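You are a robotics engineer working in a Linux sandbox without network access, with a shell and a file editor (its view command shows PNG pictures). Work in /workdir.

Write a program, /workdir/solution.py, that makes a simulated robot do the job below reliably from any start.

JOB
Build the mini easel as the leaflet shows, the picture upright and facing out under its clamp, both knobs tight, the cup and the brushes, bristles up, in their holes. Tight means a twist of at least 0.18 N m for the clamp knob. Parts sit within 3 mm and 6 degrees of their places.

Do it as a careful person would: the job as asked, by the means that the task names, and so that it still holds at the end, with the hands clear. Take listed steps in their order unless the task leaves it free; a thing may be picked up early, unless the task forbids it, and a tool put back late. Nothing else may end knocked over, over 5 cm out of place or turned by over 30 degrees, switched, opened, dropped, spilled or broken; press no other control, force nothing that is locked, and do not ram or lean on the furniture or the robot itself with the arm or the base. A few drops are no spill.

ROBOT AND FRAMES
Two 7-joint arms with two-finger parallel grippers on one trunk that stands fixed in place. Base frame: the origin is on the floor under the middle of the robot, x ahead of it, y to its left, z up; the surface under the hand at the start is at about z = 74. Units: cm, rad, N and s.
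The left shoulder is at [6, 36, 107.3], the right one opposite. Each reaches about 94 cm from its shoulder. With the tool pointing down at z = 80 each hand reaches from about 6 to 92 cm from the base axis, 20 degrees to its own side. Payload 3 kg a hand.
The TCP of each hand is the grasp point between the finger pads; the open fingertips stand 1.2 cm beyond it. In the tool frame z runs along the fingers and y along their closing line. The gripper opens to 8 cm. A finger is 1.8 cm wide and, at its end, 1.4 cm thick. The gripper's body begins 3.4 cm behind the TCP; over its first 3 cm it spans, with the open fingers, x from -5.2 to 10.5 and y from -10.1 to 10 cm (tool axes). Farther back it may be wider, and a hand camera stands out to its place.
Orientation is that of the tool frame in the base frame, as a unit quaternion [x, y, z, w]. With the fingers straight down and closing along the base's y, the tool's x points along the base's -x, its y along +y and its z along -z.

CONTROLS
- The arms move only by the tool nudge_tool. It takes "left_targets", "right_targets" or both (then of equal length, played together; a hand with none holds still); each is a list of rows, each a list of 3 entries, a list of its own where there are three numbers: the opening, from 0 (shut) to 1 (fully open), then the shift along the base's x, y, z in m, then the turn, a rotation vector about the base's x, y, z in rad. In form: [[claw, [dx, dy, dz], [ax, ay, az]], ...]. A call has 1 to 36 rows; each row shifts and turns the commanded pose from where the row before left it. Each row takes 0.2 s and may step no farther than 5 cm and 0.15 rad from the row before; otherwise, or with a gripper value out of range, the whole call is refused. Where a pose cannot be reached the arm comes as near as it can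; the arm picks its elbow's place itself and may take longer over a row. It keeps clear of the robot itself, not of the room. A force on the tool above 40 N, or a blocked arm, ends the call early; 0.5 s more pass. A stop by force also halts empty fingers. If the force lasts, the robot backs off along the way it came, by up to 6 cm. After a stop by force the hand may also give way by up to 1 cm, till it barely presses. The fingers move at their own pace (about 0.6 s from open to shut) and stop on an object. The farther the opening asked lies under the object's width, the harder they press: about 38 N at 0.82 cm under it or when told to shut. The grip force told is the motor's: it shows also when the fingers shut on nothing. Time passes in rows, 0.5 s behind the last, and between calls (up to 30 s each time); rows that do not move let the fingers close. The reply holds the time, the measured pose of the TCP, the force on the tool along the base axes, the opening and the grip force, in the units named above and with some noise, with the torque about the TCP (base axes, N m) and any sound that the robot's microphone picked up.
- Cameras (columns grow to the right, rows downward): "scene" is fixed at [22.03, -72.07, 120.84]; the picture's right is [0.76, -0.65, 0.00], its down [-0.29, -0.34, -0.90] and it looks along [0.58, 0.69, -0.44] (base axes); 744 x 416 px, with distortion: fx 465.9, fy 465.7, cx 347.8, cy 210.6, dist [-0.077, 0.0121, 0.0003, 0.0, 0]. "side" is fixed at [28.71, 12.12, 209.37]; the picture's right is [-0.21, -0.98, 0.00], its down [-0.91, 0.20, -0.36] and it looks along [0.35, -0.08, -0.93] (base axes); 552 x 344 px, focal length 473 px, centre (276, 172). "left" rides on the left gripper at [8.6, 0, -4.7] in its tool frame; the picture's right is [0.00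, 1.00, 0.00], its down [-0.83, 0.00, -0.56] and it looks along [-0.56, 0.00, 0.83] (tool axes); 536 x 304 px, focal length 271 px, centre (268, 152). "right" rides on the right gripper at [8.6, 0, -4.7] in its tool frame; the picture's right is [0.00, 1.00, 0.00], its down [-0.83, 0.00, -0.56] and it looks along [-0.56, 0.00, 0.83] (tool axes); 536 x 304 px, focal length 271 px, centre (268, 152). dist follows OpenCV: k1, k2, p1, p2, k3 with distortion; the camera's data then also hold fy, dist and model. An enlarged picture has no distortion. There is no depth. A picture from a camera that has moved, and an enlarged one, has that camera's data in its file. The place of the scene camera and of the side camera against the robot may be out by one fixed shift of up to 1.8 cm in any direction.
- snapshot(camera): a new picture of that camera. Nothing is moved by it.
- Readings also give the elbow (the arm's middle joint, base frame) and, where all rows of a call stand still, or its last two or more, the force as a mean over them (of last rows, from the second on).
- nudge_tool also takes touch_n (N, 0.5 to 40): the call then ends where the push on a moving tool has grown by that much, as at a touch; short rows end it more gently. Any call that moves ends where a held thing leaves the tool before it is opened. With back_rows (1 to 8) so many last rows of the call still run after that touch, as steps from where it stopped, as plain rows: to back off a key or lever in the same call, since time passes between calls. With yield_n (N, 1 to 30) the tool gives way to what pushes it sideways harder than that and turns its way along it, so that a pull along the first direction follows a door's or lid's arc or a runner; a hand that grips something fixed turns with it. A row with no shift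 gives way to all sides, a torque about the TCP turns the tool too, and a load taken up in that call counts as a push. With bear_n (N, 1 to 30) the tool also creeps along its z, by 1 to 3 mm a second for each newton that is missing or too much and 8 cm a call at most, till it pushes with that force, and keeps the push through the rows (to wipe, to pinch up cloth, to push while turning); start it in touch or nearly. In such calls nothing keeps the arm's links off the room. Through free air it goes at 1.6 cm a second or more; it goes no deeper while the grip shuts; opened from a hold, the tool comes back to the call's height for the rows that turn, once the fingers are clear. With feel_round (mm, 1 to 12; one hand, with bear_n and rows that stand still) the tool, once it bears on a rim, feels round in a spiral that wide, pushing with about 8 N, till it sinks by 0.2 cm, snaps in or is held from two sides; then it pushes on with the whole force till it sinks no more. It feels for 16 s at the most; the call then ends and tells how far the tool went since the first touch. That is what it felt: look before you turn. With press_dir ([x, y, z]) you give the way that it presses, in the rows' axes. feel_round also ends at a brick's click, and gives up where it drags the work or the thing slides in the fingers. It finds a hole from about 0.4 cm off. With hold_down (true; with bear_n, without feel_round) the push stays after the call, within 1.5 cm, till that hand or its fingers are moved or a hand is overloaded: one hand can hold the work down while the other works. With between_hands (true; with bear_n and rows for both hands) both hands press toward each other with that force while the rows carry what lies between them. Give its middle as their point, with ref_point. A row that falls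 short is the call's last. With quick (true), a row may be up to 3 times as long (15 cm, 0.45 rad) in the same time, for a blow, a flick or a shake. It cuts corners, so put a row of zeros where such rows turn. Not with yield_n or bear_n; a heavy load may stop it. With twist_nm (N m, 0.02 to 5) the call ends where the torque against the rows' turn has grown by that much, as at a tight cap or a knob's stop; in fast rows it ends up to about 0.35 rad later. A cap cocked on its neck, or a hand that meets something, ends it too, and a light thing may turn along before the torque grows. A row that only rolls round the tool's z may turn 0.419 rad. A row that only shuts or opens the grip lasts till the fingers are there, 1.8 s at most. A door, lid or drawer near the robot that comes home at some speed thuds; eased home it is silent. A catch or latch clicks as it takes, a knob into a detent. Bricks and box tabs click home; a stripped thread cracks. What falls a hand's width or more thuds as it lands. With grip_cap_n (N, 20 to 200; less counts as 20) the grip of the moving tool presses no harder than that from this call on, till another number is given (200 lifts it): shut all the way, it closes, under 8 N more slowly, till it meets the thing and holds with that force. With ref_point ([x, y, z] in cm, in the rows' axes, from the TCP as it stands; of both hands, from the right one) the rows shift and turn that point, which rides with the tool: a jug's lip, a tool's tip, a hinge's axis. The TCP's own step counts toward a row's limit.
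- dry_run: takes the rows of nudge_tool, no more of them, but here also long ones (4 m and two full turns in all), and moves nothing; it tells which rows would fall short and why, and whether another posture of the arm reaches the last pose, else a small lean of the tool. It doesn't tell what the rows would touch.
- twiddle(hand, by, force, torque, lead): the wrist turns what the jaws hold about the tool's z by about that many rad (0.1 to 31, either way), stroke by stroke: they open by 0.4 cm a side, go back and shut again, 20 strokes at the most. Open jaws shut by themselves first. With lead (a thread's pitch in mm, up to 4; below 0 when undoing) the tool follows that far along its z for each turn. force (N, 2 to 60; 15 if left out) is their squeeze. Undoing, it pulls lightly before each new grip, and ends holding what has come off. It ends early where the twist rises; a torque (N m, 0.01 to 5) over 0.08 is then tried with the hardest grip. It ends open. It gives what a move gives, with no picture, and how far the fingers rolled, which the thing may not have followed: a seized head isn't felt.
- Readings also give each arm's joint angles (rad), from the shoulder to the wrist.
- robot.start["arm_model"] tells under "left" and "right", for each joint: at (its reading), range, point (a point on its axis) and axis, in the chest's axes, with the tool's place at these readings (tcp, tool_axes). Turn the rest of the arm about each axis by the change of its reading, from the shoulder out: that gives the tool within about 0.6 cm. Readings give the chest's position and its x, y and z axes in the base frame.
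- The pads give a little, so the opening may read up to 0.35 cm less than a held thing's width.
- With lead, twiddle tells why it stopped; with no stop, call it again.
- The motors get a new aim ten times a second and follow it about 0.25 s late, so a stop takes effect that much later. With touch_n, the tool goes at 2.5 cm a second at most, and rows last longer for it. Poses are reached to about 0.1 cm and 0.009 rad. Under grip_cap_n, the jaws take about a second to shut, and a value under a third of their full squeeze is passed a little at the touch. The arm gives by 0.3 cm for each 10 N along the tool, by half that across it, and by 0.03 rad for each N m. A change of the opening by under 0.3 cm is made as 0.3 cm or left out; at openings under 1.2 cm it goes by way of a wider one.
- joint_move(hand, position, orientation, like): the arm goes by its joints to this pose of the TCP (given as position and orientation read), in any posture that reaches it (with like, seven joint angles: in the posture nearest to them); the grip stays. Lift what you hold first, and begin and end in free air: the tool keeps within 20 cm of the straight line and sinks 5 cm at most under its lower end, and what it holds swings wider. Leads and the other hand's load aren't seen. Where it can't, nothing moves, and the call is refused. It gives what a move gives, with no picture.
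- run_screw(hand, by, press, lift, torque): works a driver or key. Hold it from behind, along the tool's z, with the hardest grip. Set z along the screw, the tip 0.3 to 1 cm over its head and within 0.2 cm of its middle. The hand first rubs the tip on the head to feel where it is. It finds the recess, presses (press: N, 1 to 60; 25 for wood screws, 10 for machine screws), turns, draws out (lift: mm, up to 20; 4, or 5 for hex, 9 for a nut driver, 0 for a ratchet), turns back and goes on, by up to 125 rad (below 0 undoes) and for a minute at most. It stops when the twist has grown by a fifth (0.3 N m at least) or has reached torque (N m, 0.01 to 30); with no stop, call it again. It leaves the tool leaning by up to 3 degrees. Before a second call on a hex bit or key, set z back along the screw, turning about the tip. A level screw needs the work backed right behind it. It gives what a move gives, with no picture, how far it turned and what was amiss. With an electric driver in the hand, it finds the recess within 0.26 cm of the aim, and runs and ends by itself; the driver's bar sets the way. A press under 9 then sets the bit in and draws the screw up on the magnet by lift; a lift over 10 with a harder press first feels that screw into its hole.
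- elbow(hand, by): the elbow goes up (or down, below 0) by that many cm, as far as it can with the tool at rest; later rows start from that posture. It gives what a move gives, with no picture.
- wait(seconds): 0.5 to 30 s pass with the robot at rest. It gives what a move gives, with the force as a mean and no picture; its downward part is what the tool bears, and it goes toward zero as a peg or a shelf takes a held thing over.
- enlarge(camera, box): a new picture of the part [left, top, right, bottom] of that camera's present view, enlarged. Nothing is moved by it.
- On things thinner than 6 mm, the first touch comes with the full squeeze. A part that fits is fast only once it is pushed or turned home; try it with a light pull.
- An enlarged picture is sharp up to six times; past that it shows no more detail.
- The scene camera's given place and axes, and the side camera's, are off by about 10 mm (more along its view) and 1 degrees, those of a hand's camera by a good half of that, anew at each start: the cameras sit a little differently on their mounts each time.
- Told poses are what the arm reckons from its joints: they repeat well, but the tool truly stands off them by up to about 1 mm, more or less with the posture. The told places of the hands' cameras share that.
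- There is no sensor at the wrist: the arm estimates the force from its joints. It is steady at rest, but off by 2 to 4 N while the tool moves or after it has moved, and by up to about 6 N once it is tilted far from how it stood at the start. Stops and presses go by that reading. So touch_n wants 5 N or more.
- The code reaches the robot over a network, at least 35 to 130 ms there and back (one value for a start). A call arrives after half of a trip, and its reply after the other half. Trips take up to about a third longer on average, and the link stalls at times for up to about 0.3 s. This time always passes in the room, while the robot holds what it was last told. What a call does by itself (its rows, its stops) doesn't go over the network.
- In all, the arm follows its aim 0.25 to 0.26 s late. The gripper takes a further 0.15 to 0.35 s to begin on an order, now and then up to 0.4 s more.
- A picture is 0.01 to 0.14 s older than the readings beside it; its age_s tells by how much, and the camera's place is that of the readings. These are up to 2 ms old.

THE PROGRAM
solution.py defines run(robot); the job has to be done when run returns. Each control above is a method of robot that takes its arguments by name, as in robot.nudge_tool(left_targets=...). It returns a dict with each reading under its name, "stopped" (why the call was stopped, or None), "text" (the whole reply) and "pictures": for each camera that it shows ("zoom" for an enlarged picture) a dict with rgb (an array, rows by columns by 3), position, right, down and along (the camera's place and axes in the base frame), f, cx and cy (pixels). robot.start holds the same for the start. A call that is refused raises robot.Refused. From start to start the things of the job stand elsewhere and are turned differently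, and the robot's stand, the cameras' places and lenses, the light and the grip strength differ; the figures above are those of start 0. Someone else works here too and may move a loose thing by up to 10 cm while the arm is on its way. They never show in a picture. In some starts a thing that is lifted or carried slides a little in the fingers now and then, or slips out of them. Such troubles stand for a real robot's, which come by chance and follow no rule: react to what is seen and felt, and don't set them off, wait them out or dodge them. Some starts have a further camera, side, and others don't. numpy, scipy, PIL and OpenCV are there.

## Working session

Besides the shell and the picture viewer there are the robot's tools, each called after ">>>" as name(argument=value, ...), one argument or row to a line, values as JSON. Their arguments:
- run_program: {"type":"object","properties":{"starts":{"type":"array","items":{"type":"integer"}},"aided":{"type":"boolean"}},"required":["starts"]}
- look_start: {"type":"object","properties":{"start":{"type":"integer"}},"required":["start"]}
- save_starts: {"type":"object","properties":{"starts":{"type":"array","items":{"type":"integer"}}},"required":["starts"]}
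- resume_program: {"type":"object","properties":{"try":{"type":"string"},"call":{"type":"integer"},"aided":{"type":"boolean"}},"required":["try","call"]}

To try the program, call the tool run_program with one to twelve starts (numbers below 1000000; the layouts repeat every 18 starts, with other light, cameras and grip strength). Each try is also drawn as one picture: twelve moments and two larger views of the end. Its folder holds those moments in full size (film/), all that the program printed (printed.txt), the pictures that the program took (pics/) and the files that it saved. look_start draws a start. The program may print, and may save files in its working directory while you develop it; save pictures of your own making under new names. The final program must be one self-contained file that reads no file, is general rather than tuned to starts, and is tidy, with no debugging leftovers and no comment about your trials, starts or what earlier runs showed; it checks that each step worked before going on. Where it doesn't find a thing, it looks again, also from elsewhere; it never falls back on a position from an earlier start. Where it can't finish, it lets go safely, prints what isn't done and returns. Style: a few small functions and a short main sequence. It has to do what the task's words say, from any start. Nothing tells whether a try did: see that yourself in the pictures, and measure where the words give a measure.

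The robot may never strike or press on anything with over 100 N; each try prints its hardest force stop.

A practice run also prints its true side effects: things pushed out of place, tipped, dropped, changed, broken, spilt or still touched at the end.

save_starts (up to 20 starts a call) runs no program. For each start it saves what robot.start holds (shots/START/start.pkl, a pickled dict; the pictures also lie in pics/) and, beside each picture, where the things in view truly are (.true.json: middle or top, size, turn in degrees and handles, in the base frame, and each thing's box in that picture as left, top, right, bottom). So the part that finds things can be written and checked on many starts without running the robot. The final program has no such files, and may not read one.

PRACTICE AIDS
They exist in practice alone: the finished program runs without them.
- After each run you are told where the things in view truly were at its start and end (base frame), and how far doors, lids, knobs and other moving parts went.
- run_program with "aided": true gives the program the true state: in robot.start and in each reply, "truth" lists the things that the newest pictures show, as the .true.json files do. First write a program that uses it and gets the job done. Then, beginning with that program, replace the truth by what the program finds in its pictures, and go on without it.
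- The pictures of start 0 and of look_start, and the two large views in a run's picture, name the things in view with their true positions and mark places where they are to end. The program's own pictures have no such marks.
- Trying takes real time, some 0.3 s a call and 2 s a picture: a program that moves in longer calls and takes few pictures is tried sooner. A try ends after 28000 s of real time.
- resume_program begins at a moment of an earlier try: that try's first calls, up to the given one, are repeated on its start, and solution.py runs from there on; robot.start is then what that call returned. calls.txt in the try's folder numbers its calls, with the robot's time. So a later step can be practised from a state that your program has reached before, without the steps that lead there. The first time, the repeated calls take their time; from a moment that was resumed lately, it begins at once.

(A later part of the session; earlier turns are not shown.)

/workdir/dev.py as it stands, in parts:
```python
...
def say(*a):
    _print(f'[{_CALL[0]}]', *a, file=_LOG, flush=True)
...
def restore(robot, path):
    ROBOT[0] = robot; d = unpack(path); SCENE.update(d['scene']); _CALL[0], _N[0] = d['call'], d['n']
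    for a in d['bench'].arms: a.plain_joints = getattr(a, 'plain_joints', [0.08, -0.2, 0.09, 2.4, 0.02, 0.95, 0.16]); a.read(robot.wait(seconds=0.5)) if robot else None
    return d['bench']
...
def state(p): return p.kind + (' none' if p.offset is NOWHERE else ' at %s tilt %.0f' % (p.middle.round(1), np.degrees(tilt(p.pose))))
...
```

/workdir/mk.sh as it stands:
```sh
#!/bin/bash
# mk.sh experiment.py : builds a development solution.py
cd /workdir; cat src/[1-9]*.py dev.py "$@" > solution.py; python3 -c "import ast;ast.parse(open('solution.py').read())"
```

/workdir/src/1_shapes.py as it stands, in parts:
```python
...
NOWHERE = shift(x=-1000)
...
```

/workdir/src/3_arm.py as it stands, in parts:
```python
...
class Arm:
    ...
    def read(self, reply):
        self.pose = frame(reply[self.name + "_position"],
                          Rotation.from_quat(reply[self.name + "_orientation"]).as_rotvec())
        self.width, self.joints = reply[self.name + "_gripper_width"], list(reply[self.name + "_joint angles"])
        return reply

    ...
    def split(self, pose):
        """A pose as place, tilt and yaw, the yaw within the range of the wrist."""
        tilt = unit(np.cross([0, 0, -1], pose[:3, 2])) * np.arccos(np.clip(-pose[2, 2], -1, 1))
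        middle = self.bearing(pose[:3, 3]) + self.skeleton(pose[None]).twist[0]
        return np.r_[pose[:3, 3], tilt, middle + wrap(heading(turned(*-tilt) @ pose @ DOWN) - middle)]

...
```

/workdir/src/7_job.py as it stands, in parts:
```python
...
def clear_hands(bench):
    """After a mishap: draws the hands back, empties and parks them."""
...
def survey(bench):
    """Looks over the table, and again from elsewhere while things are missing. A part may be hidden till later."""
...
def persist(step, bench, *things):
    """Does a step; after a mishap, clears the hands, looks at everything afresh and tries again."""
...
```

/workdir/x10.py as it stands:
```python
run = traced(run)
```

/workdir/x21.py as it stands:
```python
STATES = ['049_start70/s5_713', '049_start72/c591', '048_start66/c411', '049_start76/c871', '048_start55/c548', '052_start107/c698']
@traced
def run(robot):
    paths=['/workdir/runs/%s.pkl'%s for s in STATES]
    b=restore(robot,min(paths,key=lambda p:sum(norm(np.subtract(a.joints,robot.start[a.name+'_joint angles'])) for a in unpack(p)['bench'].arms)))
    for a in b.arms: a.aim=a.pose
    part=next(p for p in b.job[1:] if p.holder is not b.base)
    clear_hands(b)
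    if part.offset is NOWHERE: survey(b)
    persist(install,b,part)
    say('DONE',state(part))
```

>>> resume_program(
  try="048_start66",
  call=411,
  aided=true,
)

```text
start 66: the program ran to its end; ended at 629 s after 0 calls; force stops 0; side effects: none; picture: runs/055_start66/film.png
truly, at the start (base frame, cm): easel base middle [58.2, -3.7, 76.7], turned 37.0 degrees; easel post middle [65.0, 29.0, 85.7], turned -58.0 degrees; spacer block middle [29.3, -3.3, 75.1], turned 151.0 degrees; stubby brush middle [70.5, 20.1, 81.1], turned -58.0 degrees; easel post middle [67.9, 24.3, 85.7], turned -58.0 degrees; spacer block middle [39.1, 17.0, 75.1], turned 129.0 degrees; stubby brush middle [72.8, 16.2, 81.1], turned -58.0 degrees; canvas ledge middle [43.9, 38.0, 74.9], turned 29.0 degrees; posy canvas middle [56.8, -25.7, 80.1], turned -116.0 degrees; canvas clamp middle [34.0, -31.2, 74.8], turned -96.0 degrees; top rail middle [44.1, -39.3, 74.6], turned -92.0 degrees; dipping cup middle [33.5, -15.3, 76.4], turned 62.0 degrees; clamp knob middle [35.5, -7.8, 74.9], turned 157.0 degrees; clamp knob middle [40.4, 6.4, 74.9], turned -85.0 degrees; canvas holder middle [56.8, -25.7, 75.3], turned -116.0 degrees; easel leaflet middle [83.4, -29.9, 87.3], turned -88.0 degrees
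truly, at the end (base frame, cm): easel base middle [58.0, 0.2, 76.7], turned -90.0 degrees; easel post middle [62.8, -5.9, 86.8], turned 0.0 degrees; spacer block middle [29.3, -3.3, 75.1], turned 151.0 degrees; stubby brush middle [70.5, 20.1, 81.1], turned -58.0 degrees; easel post middle [62.8, 6.1, 86.8], turned 180.0 degrees; spacer block middle [57.5, 9.0, 76.9], turned -108.0 degrees; stubby brush middle [72.8, 16.2, 81.1], turned -58.0 degrees; canvas ledge middle [43.9, 38.0, 74.9], turned 29.0 degrees; posy canvas middle [56.8, -25.7, 80.1], turned -116.0 degrees; canvas clamp middle [34.0, -31.2, 74.8], turned -96.0 degrees; top rail middle [44.1, -39.3, 74.6], turned -92.0 degrees; dipping cup middle [33.5, -15.3, 76.4], turned 62.0 degrees; clamp knob middle [35.5, -7.8, 74.9], turned 157.0 degrees; clamp knob middle [40.4, 6.4, 74.9], turned -85.0 degrees
AttributeError: 'Arm' object has no attribute 'joints'
```

```bash
cd /workdir && sed -i "s/norm(np.subtract(a.joints,robot.start\[a.name+'_joint angles'\]))/norm(a.pose[:3,3]-robot.start[a.name+'_position'])+10*norm(np.subtract(getattr(a,'joints',robot.start[a.name+'_joint angles']),robot.start[a.name+'_joint angles']))/" x21.py && python3 - <<'E'
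import re
s=open('/workdir/x21.py').read()
s=s.replace("""min(paths,key=lambda p:sum(""","""min(paths,key=lambda p:abs(float(open(p.rsplit('/',1)[0]+'/calls.txt').read().split('\\n')[int(p[:-4].replace('c','_').rsplit('_',1)[1])-1].split()[1])-robot.start['t'])*0+sum(""") if 0 else s
open('/workdir/x21.py','w').write(s)
E
head -3 runs/048_start66/calls.txt; for s in 049_start70:713 049_start72:591 048_start66:411 049_start76:871 048_start55:548 052_start107:698; do grep "^${s#*:}[ :.]" runs/${s%:*}/calls.txt | cut -c1-80; done
```

```text
1 3.0 s nudge_tool
2 6.1 s nudge_tool
3 7.0 s elbow
713 1100.3 s snapshot
591 966.6 s enlarge
411 628.7 s snapshot
871 1444.0 s enlarge
548 838.2 s snapshot
698 1126.3 s enlarge
```

```bash
cd /workdir && cat > x21.py <<'E'
STATES = {'049_start70/s5_713':1100.3, '049_start72/c591':966.6, '048_start66/c411':628.7, '049_start76/c871':1444, '048_start55/c548':838.2, '052_start107/c698':1126.3}
@traced
def run(robot):
    b=restore(robot,'/workdir/runs/%s.pkl'%min(STATES,key=lambda s:abs(STATES[s]-robot.start['t'])))
    for a in b.arms: a.aim=a.pose
    part=next(p for p in b.job[1:] if p.holder is not b.base)
    clear_hands(b)
    if part.offset is NOWHERE: survey(b)
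    persist(install,b,part)
    say('DONE',state(part))
E
./mk.sh x21.py
```

```text
(no output)
```

>>> resume_program(
  try="048_start66",
  call=411,
  aided=true,
)

```text
start 66: the program ran to its end; ended at 1366 s after 439 calls; force stops 0; side effects: none; picture: runs/056_start66/film.png
truly, at the start (base frame, cm): easel base middle [58.2, -3.7, 76.7], turned 37.0 degrees; easel post middle [65.0, 29.0, 85.7], turned -58.0 degrees; spacer block middle [29.3, -3.3, 75.1], turned 151.0 degrees; stubby brush middle [70.5, 20.1, 81.1], turned -58.0 degrees; easel post middle [67.9, 24.3, 85.7], turned -58.0 degrees; spacer block middle [39.1, 17.0, 75.1], turned 129.0 degrees; stubby brush middle [72.8, 16.2, 81.1], turned -58.0 degrees; canvas ledge middle [43.9, 38.0, 74.9], turned 29.0 degrees; posy canvas middle [56.8, -25.7, 80.1], turned -116.0 degrees; canvas clamp middle [34.0, -31.2, 74.8], turned -96.0 degrees; top rail middle [44.1, -39.3, 74.6], turned -92.0 degrees; dipping cup middle [33.5, -15.3, 76.4], turned 62.0 degrees; clamp knob middle [35.5, -7.8, 74.9], turned 157.0 degrees; clamp knob middle [40.4, 6.4, 74.9], turned -85.0 degrees; canvas holder middle [56.8, -25.7, 75.3], turned -116.0 degrees; easel leaflet middle [83.4, -29.9, 87.3], turned -88.0 degrees
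truly, at the end (base frame, cm): easel base middle [58.0, 0.1, 76.7], turned -90.0 degrees; easel post middle [62.8, -5.9, 86.8], turned 0.0 degrees; spacer block middle [29.3, -3.3, 75.1], turned 151.0 degrees; stubby brush middle [70.5, 20.1, 81.1], turned -58.0 degrees; easel post middle [62.9, 6.1, 86.8], turned 180.0 degrees; spacer block middle [61.7, 6.1, 80.2], turned -90.0 degrees; stubby brush middle [72.8, 16.2, 81.1], turned -58.0 degrees; canvas ledge middle [43.9, 38.0, 74.9], turned 29.0 degrees; posy canvas middle [56.8, -25.7, 80.1], turned -116.0 degrees; canvas clamp middle [34.0, -31.2, 74.8], turned -96.0 degrees; top rail middle [44.1, -39.3, 74.6], turned -92.0 degrees; dipping cup middle [33.5, -15.3, 76.4], turned 62.0 degrees; clamp knob middle [35.5, -7.8, 74.9], turned 157.0 degrees; clamp knob middle [40.4, 6.4, 74.9], turned -85.0 degrees; parts holder middle [68.9, 22.6, 75.5], turned -58.0 degrees; canvas holder middle [56.8, -25.7, 75.3], turned -116.0 degrees
```

```bash
cd /workdir && grep -v "fit#\|bring\|found\|SAVED" runs/056_start66/log.txt | cut -c1-220 | head -40
```

```text
[413]   clear [(None, 0.0), (None, 8.0)] [ 35.93  11.99 112.03]
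[423] TAKE spacer right merit 0.40 from [56.7   9.89] tilt 89 to [41.01 20.   75.5 ] tilt 90 tool z [ 0.11 -0.13 -0.99] [ 0.16 -0.   -0.99]
[434]   width 3.55 F [ 1.4  0.1 -0.2]
[435]    > nudge_tool {} stopped in row 5 (right hand): the held thing left the tool; the commanded pose is now the measured one []
[440] PRINT Trying again: the spacer did not come down on the table.
[440]   clear [(None, 0.0), ('spacer', 0.0)] [41.97 20.02 75.94]
[528] INSPECT 30 guesses 6 views [56.98  8.08 77.36] -> spacer at [57.   7.9 76.5] tilt 0 [([56.9, 8.0, 76.5], 180)] fits 0.71/471 0.62/262
[528]   SHOVE spacer at [57.   7.9 76.5] tilt 0 ('left', array([55.8 ,  3.38, 78.08]), array([ 0.51,  0.  , -0.86]), array([-0.02, 14.  ]))
[614] INSPECT 3 guesses 6 views [58.18 15.   75.91] -> spacer at [58.2 14.9 75.5] tilt 90 [([58.2, 14.9, 75.5], 90)] fits 0.75/563 0.36/73
[614] TAKE spacer left merit 0.80 from [57.62 13.97] tilt 90 to [42.45 21.12 75.5 ] tilt 90 tool z [-0.17 -0.26 -0.95] [ 0.12  0.29 -0.95]
[626]   width 2.95 F [1.4 0.2 1.2]
[713] INSPECT 1 guesses 6 views [41.98 20.08 75.58] -> spacer at [42.1 20.2 75.5] tilt 90 [([42.1, 20.2, 75.5], 90)] fits 0.77/594 0.34/53
[713] TAKE spacer left merit 0.71 from [41.66 19.15] tilt 90 to [38.   19.53 74.58] tilt 23 tool z [-0.12 -0.29 -0.95] [ 0.01  0.76 -0.65]
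[725]   width 2.95 F [ 1.7 -0.1  0.3]
[811] INSPECT 1 guesses 6 views [37.98 19.87 75.55] -> spacer at [38.1 20.1 75.1] tilt 0 [([38.0, 20.2, 75.1], 0)] fits 0.76/571 0.47/197
[811] TAKE spacer left merit 0.56 from [38.08 20.15] tilt 0 to [63.93  6.13 93.61] tilt 10 tool z [ 0.  0. -1.] [-0.17 -0.   -0.98]
[823]   width 2.94 F [ 1.3  0.7 -0.1]
[832]   tips [-6.06  0.19 22.89] [ 5.87  0.09 22.87]
[837]   tips [-6.05  0.2  22.89] [ 5.87  0.09 22.87]
[844]    > nudge_tool {}  ['heard: thud']
[849]   SEATED spacer True
[850]    TRUE spacer [29.3, -3.3, 75.1] yaw 151.0 tilt 0 [74.0, 76.2]
[850]    TRUE spacer [61.7, 6.1, 80.2] yaw -90.0 tilt 10 [78.9, 81.6]
[850] DONE spacer at [61.7  6.  80.3] tilt 11
```

View /workdir/runs/056_start66/film.png

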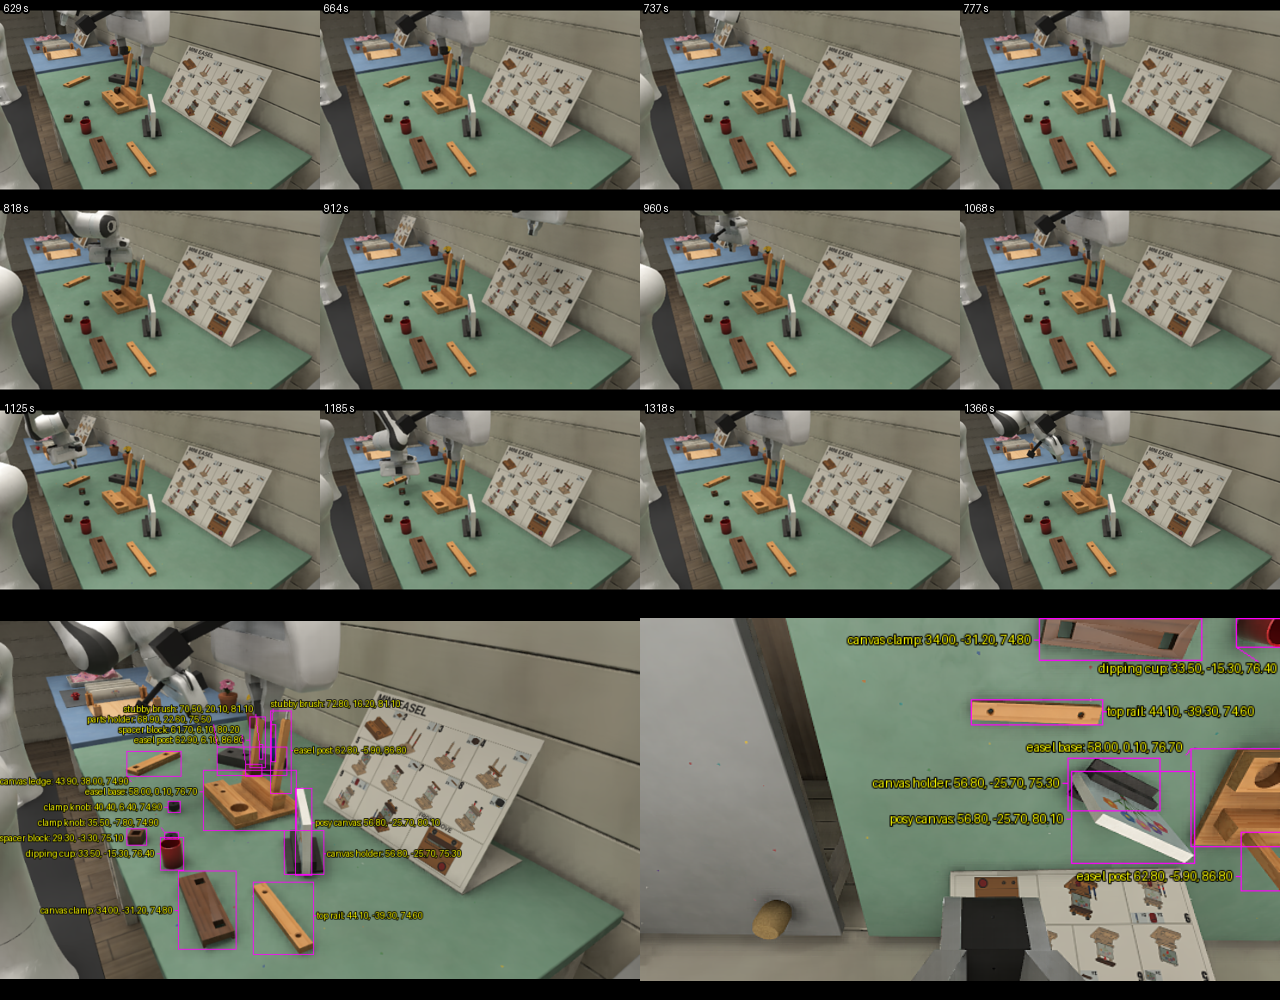

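>>> resume_program(
  try="049_start70",
  call=713,
  aided=true,
)

```text
start 70: the program ran to its end; ended at 1938 s after 467 calls; force stops 0; side effects: none; picture: runs/057_start70/film.png
truly, at the start (base frame, cm): easel base middle [63.6, 5.6, 76.7], turned 18.0 degrees; easel post middle [74.1, 35.7, 85.7], turned -51.0 degrees; spacer block middle [50.5, 29.2, 75.1], turned 176.0 degrees; stubby brush middle [80.6, 27.5, 81.1], turned -51.0 degrees; easel post middle [77.5, 31.4, 85.7], turned -51.0 degrees; spacer block middle [51.9, 22.4, 75.1], turned -90.0 degrees; stubby brush middle [83.5, 24.0, 81.1], turned -51.0 degrees; canvas ledge middle [57.8, 45.5, 74.9], turned -161.0 degrees; posy canvas middle [71.3, -17.4, 80.1], turned -109.0 degrees; canvas clamp middle [61.3, -26.9, 74.8], turned -89.0 degrees; top rail middle [54.0, -21.5, 74.6], turned -99.0 degrees; dipping cup middle [44.3, 7.2, 76.4], turned 167.0 degrees; clamp knob middle [46.9, -10.6, 74.9], turned -117.0 degrees; clamp knob middle [53.8, 35.0, 74.9], turned -171.0 degrees; canvas holder middle [71.3, -17.4, 75.3], turned -109.0 degrees
truly, at the end (base frame, cm): easel base middle [57.9, 3.9, 76.7], turned -89.0 degrees; easel post middle [62.8, -2.0, 86.8], turned 1.0 degrees; spacer block middle [61.4, 10.0, 80.2], turned -89.0 degrees; stubby brush middle [80.6, 27.5, 81.1], turned -51.0 degrees; easel post middle [62.6, 10.0, 86.8], turned -179.0 degrees; spacer block middle [61.5, -2.0, 80.2], turned -179.0 degrees; stubby brush middle [83.5, 24.0, 81.1], turned -51.0 degrees; canvas ledge middle [60.9, 4.0, 82.4], turned -89.0 degrees; posy canvas middle [71.3, -17.4, 80.1], turned -109.0 degrees; canvas clamp middle [61.3, -26.9, 74.8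], turned -89.0 degrees; top rail middle [54.0, -21.5, 74.6], turned -99.0 degrees; dipping cup middle [44.3, 7.2, 76.4], turned 167.0 degrees; clamp knob middle [46.9, -10.6, 74.9], turned -117.0 degrees; clamp knob middle [53.8, 35.0, 74.9], turned -171.0 degrees; canvas holder middle [71.3, -17.4, 75.3], turned -109.0 degrees
```

>>> resume_program(
  try="049_start76",
  call=871,
  aided=true,
)

```text
start 76: the program ran to its end; ended at 1706 s after 159 calls; force stops 0; side effects: none; picture: runs/058_start76/film.png
truly, at the start (base frame, cm): easel base middle [66.8, 2.5, 76.7], turned 103.0 degrees; easel post middle [71.4, 32.6, 85.7], turned -121.0 degrees; spacer block middle [45.3, 7.3, 75.1], turned 28.0 degrees; stubby brush middle [66.0, 23.5, 81.1], turned -121.0 degrees; easel post middle [68.6, 27.8, 85.7], turned -121.0 degrees; spacer block middle [55.5, 28.5, 75.1], turned 43.0 degrees; stubby brush middle [63.7, 19.7, 81.1], turned -121.0 degrees; canvas ledge middle [47.0, 39.5, 74.9], turned 153.0 degrees; posy canvas middle [65.8, -28.1, 80.1], turned -92.0 degrees; canvas clamp middle [50.6, -27.6, 74.8], turned -5.0 degrees; top rail middle [38.7, -8.8, 74.6], turned 83.0 degrees; dipping cup middle [49.3, 17.5, 76.4], turned -116.0 degrees; clamp knob middle [51.9, -10.3, 74.9], turned 95.0 degrees; clamp knob middle [43.5, 25.4, 74.9], turned -54.0 degrees; parts holder middle [67.6, 26.1, 75.5], turned -121.0 degrees; canvas holder middle [65.8, -28.1, 75.3], turned -92.0 degrees
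truly, at the end (base frame, cm): easel base middle [58.0, -3.9, 76.7], turned -90.0 degrees; easel post middle [62.8, -10.0, 86.8], turned -90.0 degrees; spacer block middle [45.3, 7.3, 75.1], turned 28.0 degrees; stubby brush middle [66.0, 23.5, 81.1], turned -121.0 degrees; easel post middle [62.8, 2.1, 86.8], turned 0.0 degrees; spacer block middle [61.6, 2.1, 80.2], turned 180.0 degrees; stubby brush middle [63.7, 19.7, 81.1], turned -121.0 degrees; canvas ledge middle [54.0, 48.0, 74.9], turned 45.0 degrees; posy canvas middle [65.8, -28.1, 80.1], turned -92.0 degrees; canvas clamp middle [50.6, -27.6, 74.8], turned -5.0 degrees; top rail middle [38.7, -8.8, 74.6], turned 83.0 degrees; dipping cup middle [78.1, 11.9, 76.4], turned -116.0 degrees; clamp knob middle [54.0, -44.0, 74.9], turned 55.0 degrees; clamp knob middle [43.9, 23.5, 74.9], turned -64.0 degrees; parts holder middle [67.6, 26.1, 75.5], turned -121.0 degrees; canvas holder middle [65.8, -28.1, 75.3], turned -92.0 degrees
```

>>> resume_program(
  try="048_start55",
  call=548,
  aided=true,
)

```text
start 55: the program ran to its end; ended at 2018 s after 851 calls; force stops 0; side effects: none; picture: runs/059_start55/film.png
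truly, at the start (base frame, cm): easel base middle [63.1, -3.7, 76.7], turned -99.0 degrees; easel post middle [80.0, 26.8, 85.7], turned -79.0 degrees; spacer block middle [49.6, 21.6, 75.1], turned -61.0 degrees; stubby brush middle [81.9, 16.5, 81.1], turned -79.0 degrees; easel post middle [81.0, 21.4, 85.7], turned -79.0 degrees; spacer block middle [48.4, 6.7, 75.1], turned -40.0 degrees; stubby brush middle [82.8, 12.0, 81.1], turned -79.0 degrees; canvas ledge middle [61.0, 20.0, 74.9], turned 56.0 degrees; posy canvas middle [77.4, -29.9, 80.1], turned -95.0 degrees; canvas clamp middle [57.7, -25.8, 74.8], turned -80.0 degrees; top rail middle [45.4, -18.6, 74.6], turned -56.0 degrees; dipping cup middle [79.8, -5.5, 76.4], turned -71.0 degrees; clamp knob middle [47.5, 14.3, 74.9], turned 139.0 degrees; clamp knob middle [43.9, 0.1, 74.9], turned -143.0 degrees; canvas holder middle [77.4, -29.9, 75.3], turned -95.0 degrees; parts holder middle [81.4, 19.4, 75.5], turned -79.0 degrees
truly, at the end (base frame, cm): easel base middle [57.6, 3.6, 77.6], turned -86.0 degrees; easel post middle [63.0, -3.1, 87.0], turned 5.0 degrees; spacer block middle [49.6, 21.6, 75.1], turned -61.0 degrees; stubby brush middle [81.9, 16.5, 81.1], turned -79.0 degrees; easel post middle [62.1, 8.8, 88.2], turned -86.0 degrees; spacer block middle [53.8, 40.1, 75.1], turned 45.0 degrees; stubby brush middle [82.8, 12.1, 81.1], turned -79.0 degrees; canvas ledge middle [61.3, 20.3, 75.0], turned 50.0 degrees; posy canvas middle [77.4, -29.9, 80.1], turned -95.0 degrees; canvas clamp middle [57.7, -25.8, 74.8], turned -80.0 degrees; top rail middle [45.4, -18.6, 74.6], turned -56.0 degrees; dipping cup middle [70.0, -47.9, 76.4], turned -42.0 degrees; clamp knob middle [47.5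, 14.3, 74.9], turned 139.0 degrees; clamp knob middle [43.9, 0.1, 74.9], turned -143.0 degrees; parts holder middle [81.4, 19.4, 75.5], turned -79.0 degrees
```

>>> resume_program(
  try="052_start107",
  call=698,
  aided=true,
)

```text
start 107: the program ran to its end; ended at 1410 s after 172 calls; force stops 0; side effects: none; picture: runs/060_start107/film.png
truly, at the start (base frame, cm): easel base middle [70.2, 7.7, 76.7], turned 174.0 degrees; easel post middle [64.2, 40.8, 85.7], turned -112.0 degrees; spacer block middle [35.6, 14.6, 75.1], turned -93.0 degrees; stubby brush middle [60.3, 31.1, 81.1], turned -112.0 degrees; easel post middle [62.2, 35.7, 85.7], turned -112.0 degrees; spacer block middle [33.5, 24.1, 75.1], turned 60.0 degrees; stubby brush middle [58.6, 26.9, 81.1], turned -112.0 degrees; canvas ledge middle [48.1, 13.8, 74.9], turned 19.0 degrees; posy canvas middle [60.7, -28.2, 80.1], turned -98.0 degrees; canvas clamp middle [48.2, -35.4, 74.8], turned 79.0 degrees; top rail middle [42.2, -15.0, 74.6], turned 97.0 degrees; dipping cup middle [51.6, -7.9, 76.4], turned -145.0 degrees; clamp knob middle [34.6, -17.8, 74.9], turned 85.0 degrees; clamp knob middle [40.2, -0.8, 74.9], turned 86.0 degrees; parts holder middle [61.4, 33.9, 75.5], turned -112.0 degrees; canvas holder middle [60.7, -28.2, 75.3], turned -98.0 degrees
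truly, at the end (base frame, cm): easel base middle [57.8, -4.0, 76.7], turned -90.0 degrees; easel post middle [62.6, -10.0, 86.8], turned 0.0 degrees; spacer block middle [61.5, -10.0, 80.2], turned -90.0 degrees; stubby brush middle [60.3, 31.1, 81.1], turned -112.0 degrees; easel post middle [62.7, 2.0, 86.8], turned 180.0 degrees; spacer block middle [61.5, 2.0, 80.2], turned 0.0 degrees; stubby brush middle [58.6, 26.9, 81.1], turned -112.0 degrees; canvas ledge middle [60.9, -4.0, 82.4], turned -90.0 degrees; posy canvas middle [61.2, -4.0, 88.2], turned -91.0 degrees; canvas clamp middle [63.1, -3.9, 93.8], turned -90.0 degrees; top rail middle [64.6, -3.9, 96.6], turned -90.0 degrees; dipping cup middle [78.0, 28.0, 76.4], turned 155.0 degrees; clamp knob middle [34.6, -17.8, 74.9], turned 85.0 degrees; clamp knob middle [40.2, -0.8, 74.9], turned 86.0 degrees
```

```bash
cd /workdir; for d in 057_start70 058_start76 059_start55 060_start107; do echo == $d; grep -v "fit#\|bring\|found\|SAVED\|tips\|width" runs/$d/log.txt | cut -c1-200 | head -30; done
```

```text
== 057_start70
[715]   clear [(None, 0.0), (None, 4.04)] [ 35.9  -11.97 112.02]
[725]   HANDOVER False
[725]   SHOVE ledge at [59.9 14.3 78.7] tilt 55 ('left', array([51.81,  6.63, 80.57]), array([ 0.16,  0.09, -0.98]), array([-0.11,  9.  ]))
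[812] INSPECT 1 guesses 6 views [60.75  3.99 82.42] -> ledge none [([59.9, 16.6, 75.6], 16)] fits 0.32/32 0.27/-38
[836] INSPECT 30 guesses 6 views [59.77 16.86 76.03] -> ledge at [59.9 16.7 75.6] tilt 16 [([59.9, 16.6, 75.6], 16)] fits 0.58/447 0.49/258
[836]   SHOVE ledge at [59.9 16.7 75.6] tilt 16 ('right', array([48.47, 15.55, 75.71]), array([ 0.06, -0.14, -0.99]), array([3.49, 3.58]))
[924] INSPECT 1 guesses 6 views [60.61  3.92 82.42] -> ledge none [([62.2, 16.9, 74.9], 0)] fits 0.30/1 0.30/-1
[944] INSPECT 30 guesses 5 views [62.23 17.04 75.06] -> ledge at [62.1 16.9 74.9] tilt 0 [([62.2, 16.9, 74.9], 0)] fits 0.59/397 0.45/188
[944]   SHOVE ledge at [62.1 16.9 74.9] tilt 0 ('left', array([50.9 , 16.53, 75.74]), array([ 0.18, -0.33, -0.93]), array([3.51, 3.56]))
[1032] INSPECT 1 guesses 6 views [60.63  3.88 82.42] -> ledge none [([64.4, 17.0, 74.9], 0)] fits 0.30/-4 0.28/-27
[1056] INSPECT 30 guesses 6 views [64.16 17.09 75.45] -> ledge at [64.3 17.1 74.9] tilt 0 [([64.4, 17.0, 74.9], 0)] fits 0.62/510 0.46/241
[1056]   SHOVE ledge at [64.3 17.1 74.9] tilt 0 ('left', array([75.75, 16.29, 76.38]), array([-0.17, -0.24, -0.96]), array([-8.35,  3.36]))
[1141] INSPECT 30 guesses 6 views [57.62 19.48 75.31] -> ledge at [57.7 19.4 74.9] tilt 0 [([57.7, 19.4, 74.9], 0)] fits 0.63/520 0.49/285
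[1141] TAKE ledge left merit 0.31 from [57.65 19.42] tilt 0 to [62.68  4.03 93.31] tilt 10 tool z [ 0.  0. -1.] [-0.17 -0.   -0.98]
[1179]   SEATED ledge True
[1180]    TRUE ledge [60.9, 4.0, 82.4] yaw -89.0 tilt 10 [81.0, 83.8]
[1180] DONE ledge at [60.9  4.  82.4] tilt 10
== 058_start76
[873]   clear [(None, 0.0), (None, 2.66)] [71.11 23.3  92.92]
[883]   SHOVE spacer at [61.3 14.2 75.1] tilt 0 ('left', array([57.96, 17.19, 76.7 ]), array([ 0.08,  0.09, -0.99]), array([ 3.51, -3.56]))
[965] INSPECT 7 guesses 6 views [63.8  11.85 75.6 ] -> spacer at [64.  11.8 75.1] tilt 0 [([64.0, 11.8, 75.1], 0)] fits 0.85/689 0.48/225
[992] INSPECT 1 guesses 6 views [78.1 11.9 76.4] -> cup at [78.1 11.9 76.4] tilt 0 [([78.1, 11.9, 76.4], 0)] fits 0.89/474 0.22/-62
[992] TAKE spacer left merit 0.57 from [64.03 11.8 ] tilt 0 to [63.86  2.04 93.66] tilt 10 tool z [ 0.  0. -1.] [-0.17  0.   -0.98]
[1024]    > nudge_tool {}  ['heard: thud']
[1029]   SEATED spacer True
[1030]    TRUE spacer [45.3, 7.3, 75.1] yaw 28.0 tilt 0 [74.0, 76.2]
[1030]    TRUE spacer [61.6, 2.1, 80.2] yaw 180.0 tilt 10 [78.9, 81.6]
[1030] DONE spacer at [61.6  2.1 80.2] tilt 11
== 059_start55
[550]   clear [(None, 2.65), (None, 4.49)] [ 35.94 -11.98 111.94]
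[560]   HANDOVER True
[560] TAKE post left merit 0.11 from [80.56 22.86] tilt 100 to [38.35 16.93 94.34] tilt 79 tool z [ 0.68 -0.1  -0.72] [ 0.09 -0.9  -0.42]
[577] TAKE post right merit 0.70 from [38.35 16.93] tilt 79 to [61.24  8.67 75.56] tilt 10 tool z [ 0.02  0.9  -0.43] [ 0.08 -0.   -1.  ]
[803] PRINT Trying again: the post does not go in.
[803]   clear [(None, 2.65), ('post', 1.56)] [ 65.17   8.79 101.68]
[894] INSPECT 1 guesses 6 views [74.01 -0.02 85.54] -> post at [73.9  0.1 85.4] tilt 0 [([73.9, 0.1, 85.3], 0)] fits 0.69/560 0.66/429
[894] TAKE post right merit 0.75 from [73.88  0.14] tilt 0 to [60.36  8.97 75.86] tilt 10 tool z [ 0.17  0.18 -0.97] [ 0.08  0.   -1.  ]
[1128] PRINT Trying again: the post does not go in.
[1128]   clear [(None, 2.65), ('post', 0.48)] [ 65.24   9.29 104.57]
[1222] INSPECT 1 guesses 6 views [74.21  0.12 85.5 ] -> post at [73.7  0.  85.4] tilt 0 [([73.8, 0.1, 85.3], 0)] fits 0.70/402 0.61/408
[1222] TAKE post left merit 0.87 from [73.74  0.01] tilt 0 to [59.78  8.99 75.99] tilt 10 tool z [ 0.22 -0.12 -0.97] [-0.15 -0.26 -0.95]
[1286]   SEATED post False
[1286] PRINT Trying again: the post is not in its seat.
[1286]   clear [(None, 2.65), (None, 1.56)] [ 49.19  16.2  106.65]
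[1374] INSPECT 30 guesses 6 views [78.71 15.58 83.08] -> post none [([62.1, 8.8, 88.2], 12), ([63.0, -3.1, 87.0], 12)] fits 0.22/-53 0.20/-61
[1398] INSPECT 30 guesses 6 views [62.18  9.2  85.81] -> post at [62.1  8.8 88.3] tilt 12 [([62.1, 8.8, 88.2], 12)] fits 0.72/323 0.72/321
[1399]    TRUE post [63.0, -3.1, 87.0] yaw 5.0 tilt 12 [75.7, 98.3]
[1399]    TRUE post [62.1, 8.8, 88.2] yaw -86.0 tilt 12 [76.8, 99.5]
[1399] DONE post at [62.1  8.8 88.3] tilt 12
== 060_start107
[700]   clear [(None, 6.25), (None, 0.0)] [74.77 31.52 90.28]
[788] INSPECT 1 guesses 6 views [ 42.   -15.05  75.22] -> rail at [ 42.  -15.   75.2] tilt 90 [([42.0, -15.0, 75.2], 90)] fits 0.59/339 0.57/308
[812] INSPECT 1 guesses 6 views [77.99 28.02 76.4 ] -> cup at [78.  28.  76.4] tilt 0 [([78.0, 28.0, 76.4], 0)] fits 0.90/480 0.21/-95
[812]   HANDOVER True
[812] TAKE rail left merit 0.18 from [ 41.39 -15.11] tilt 90 to [ 41.74   0.79 105.76] tilt 123 tool z [ 0.08 -0.58 -0.81] [-0.52 -0.7  -0.5 ]
[826] TAKE rail right merit 0.81 from [41.22  1.65] tilt 57 to [64.3  -3.96 95.85] tilt 10 tool z [-0.44  0.72 -0.54] [-0.17  0.   -0.98]
[869]   SEATED rail True
[870]    TRUE rail [64.6, -3.9, 96.6] yaw -90.0 tilt 169 [95.8, 97.4]
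[870] DONE rail at [64.6 -3.9 96.6] tilt 11
```

```bash
cd /workdir && ./mk.sh x10.py
```

```text
(no output)
```

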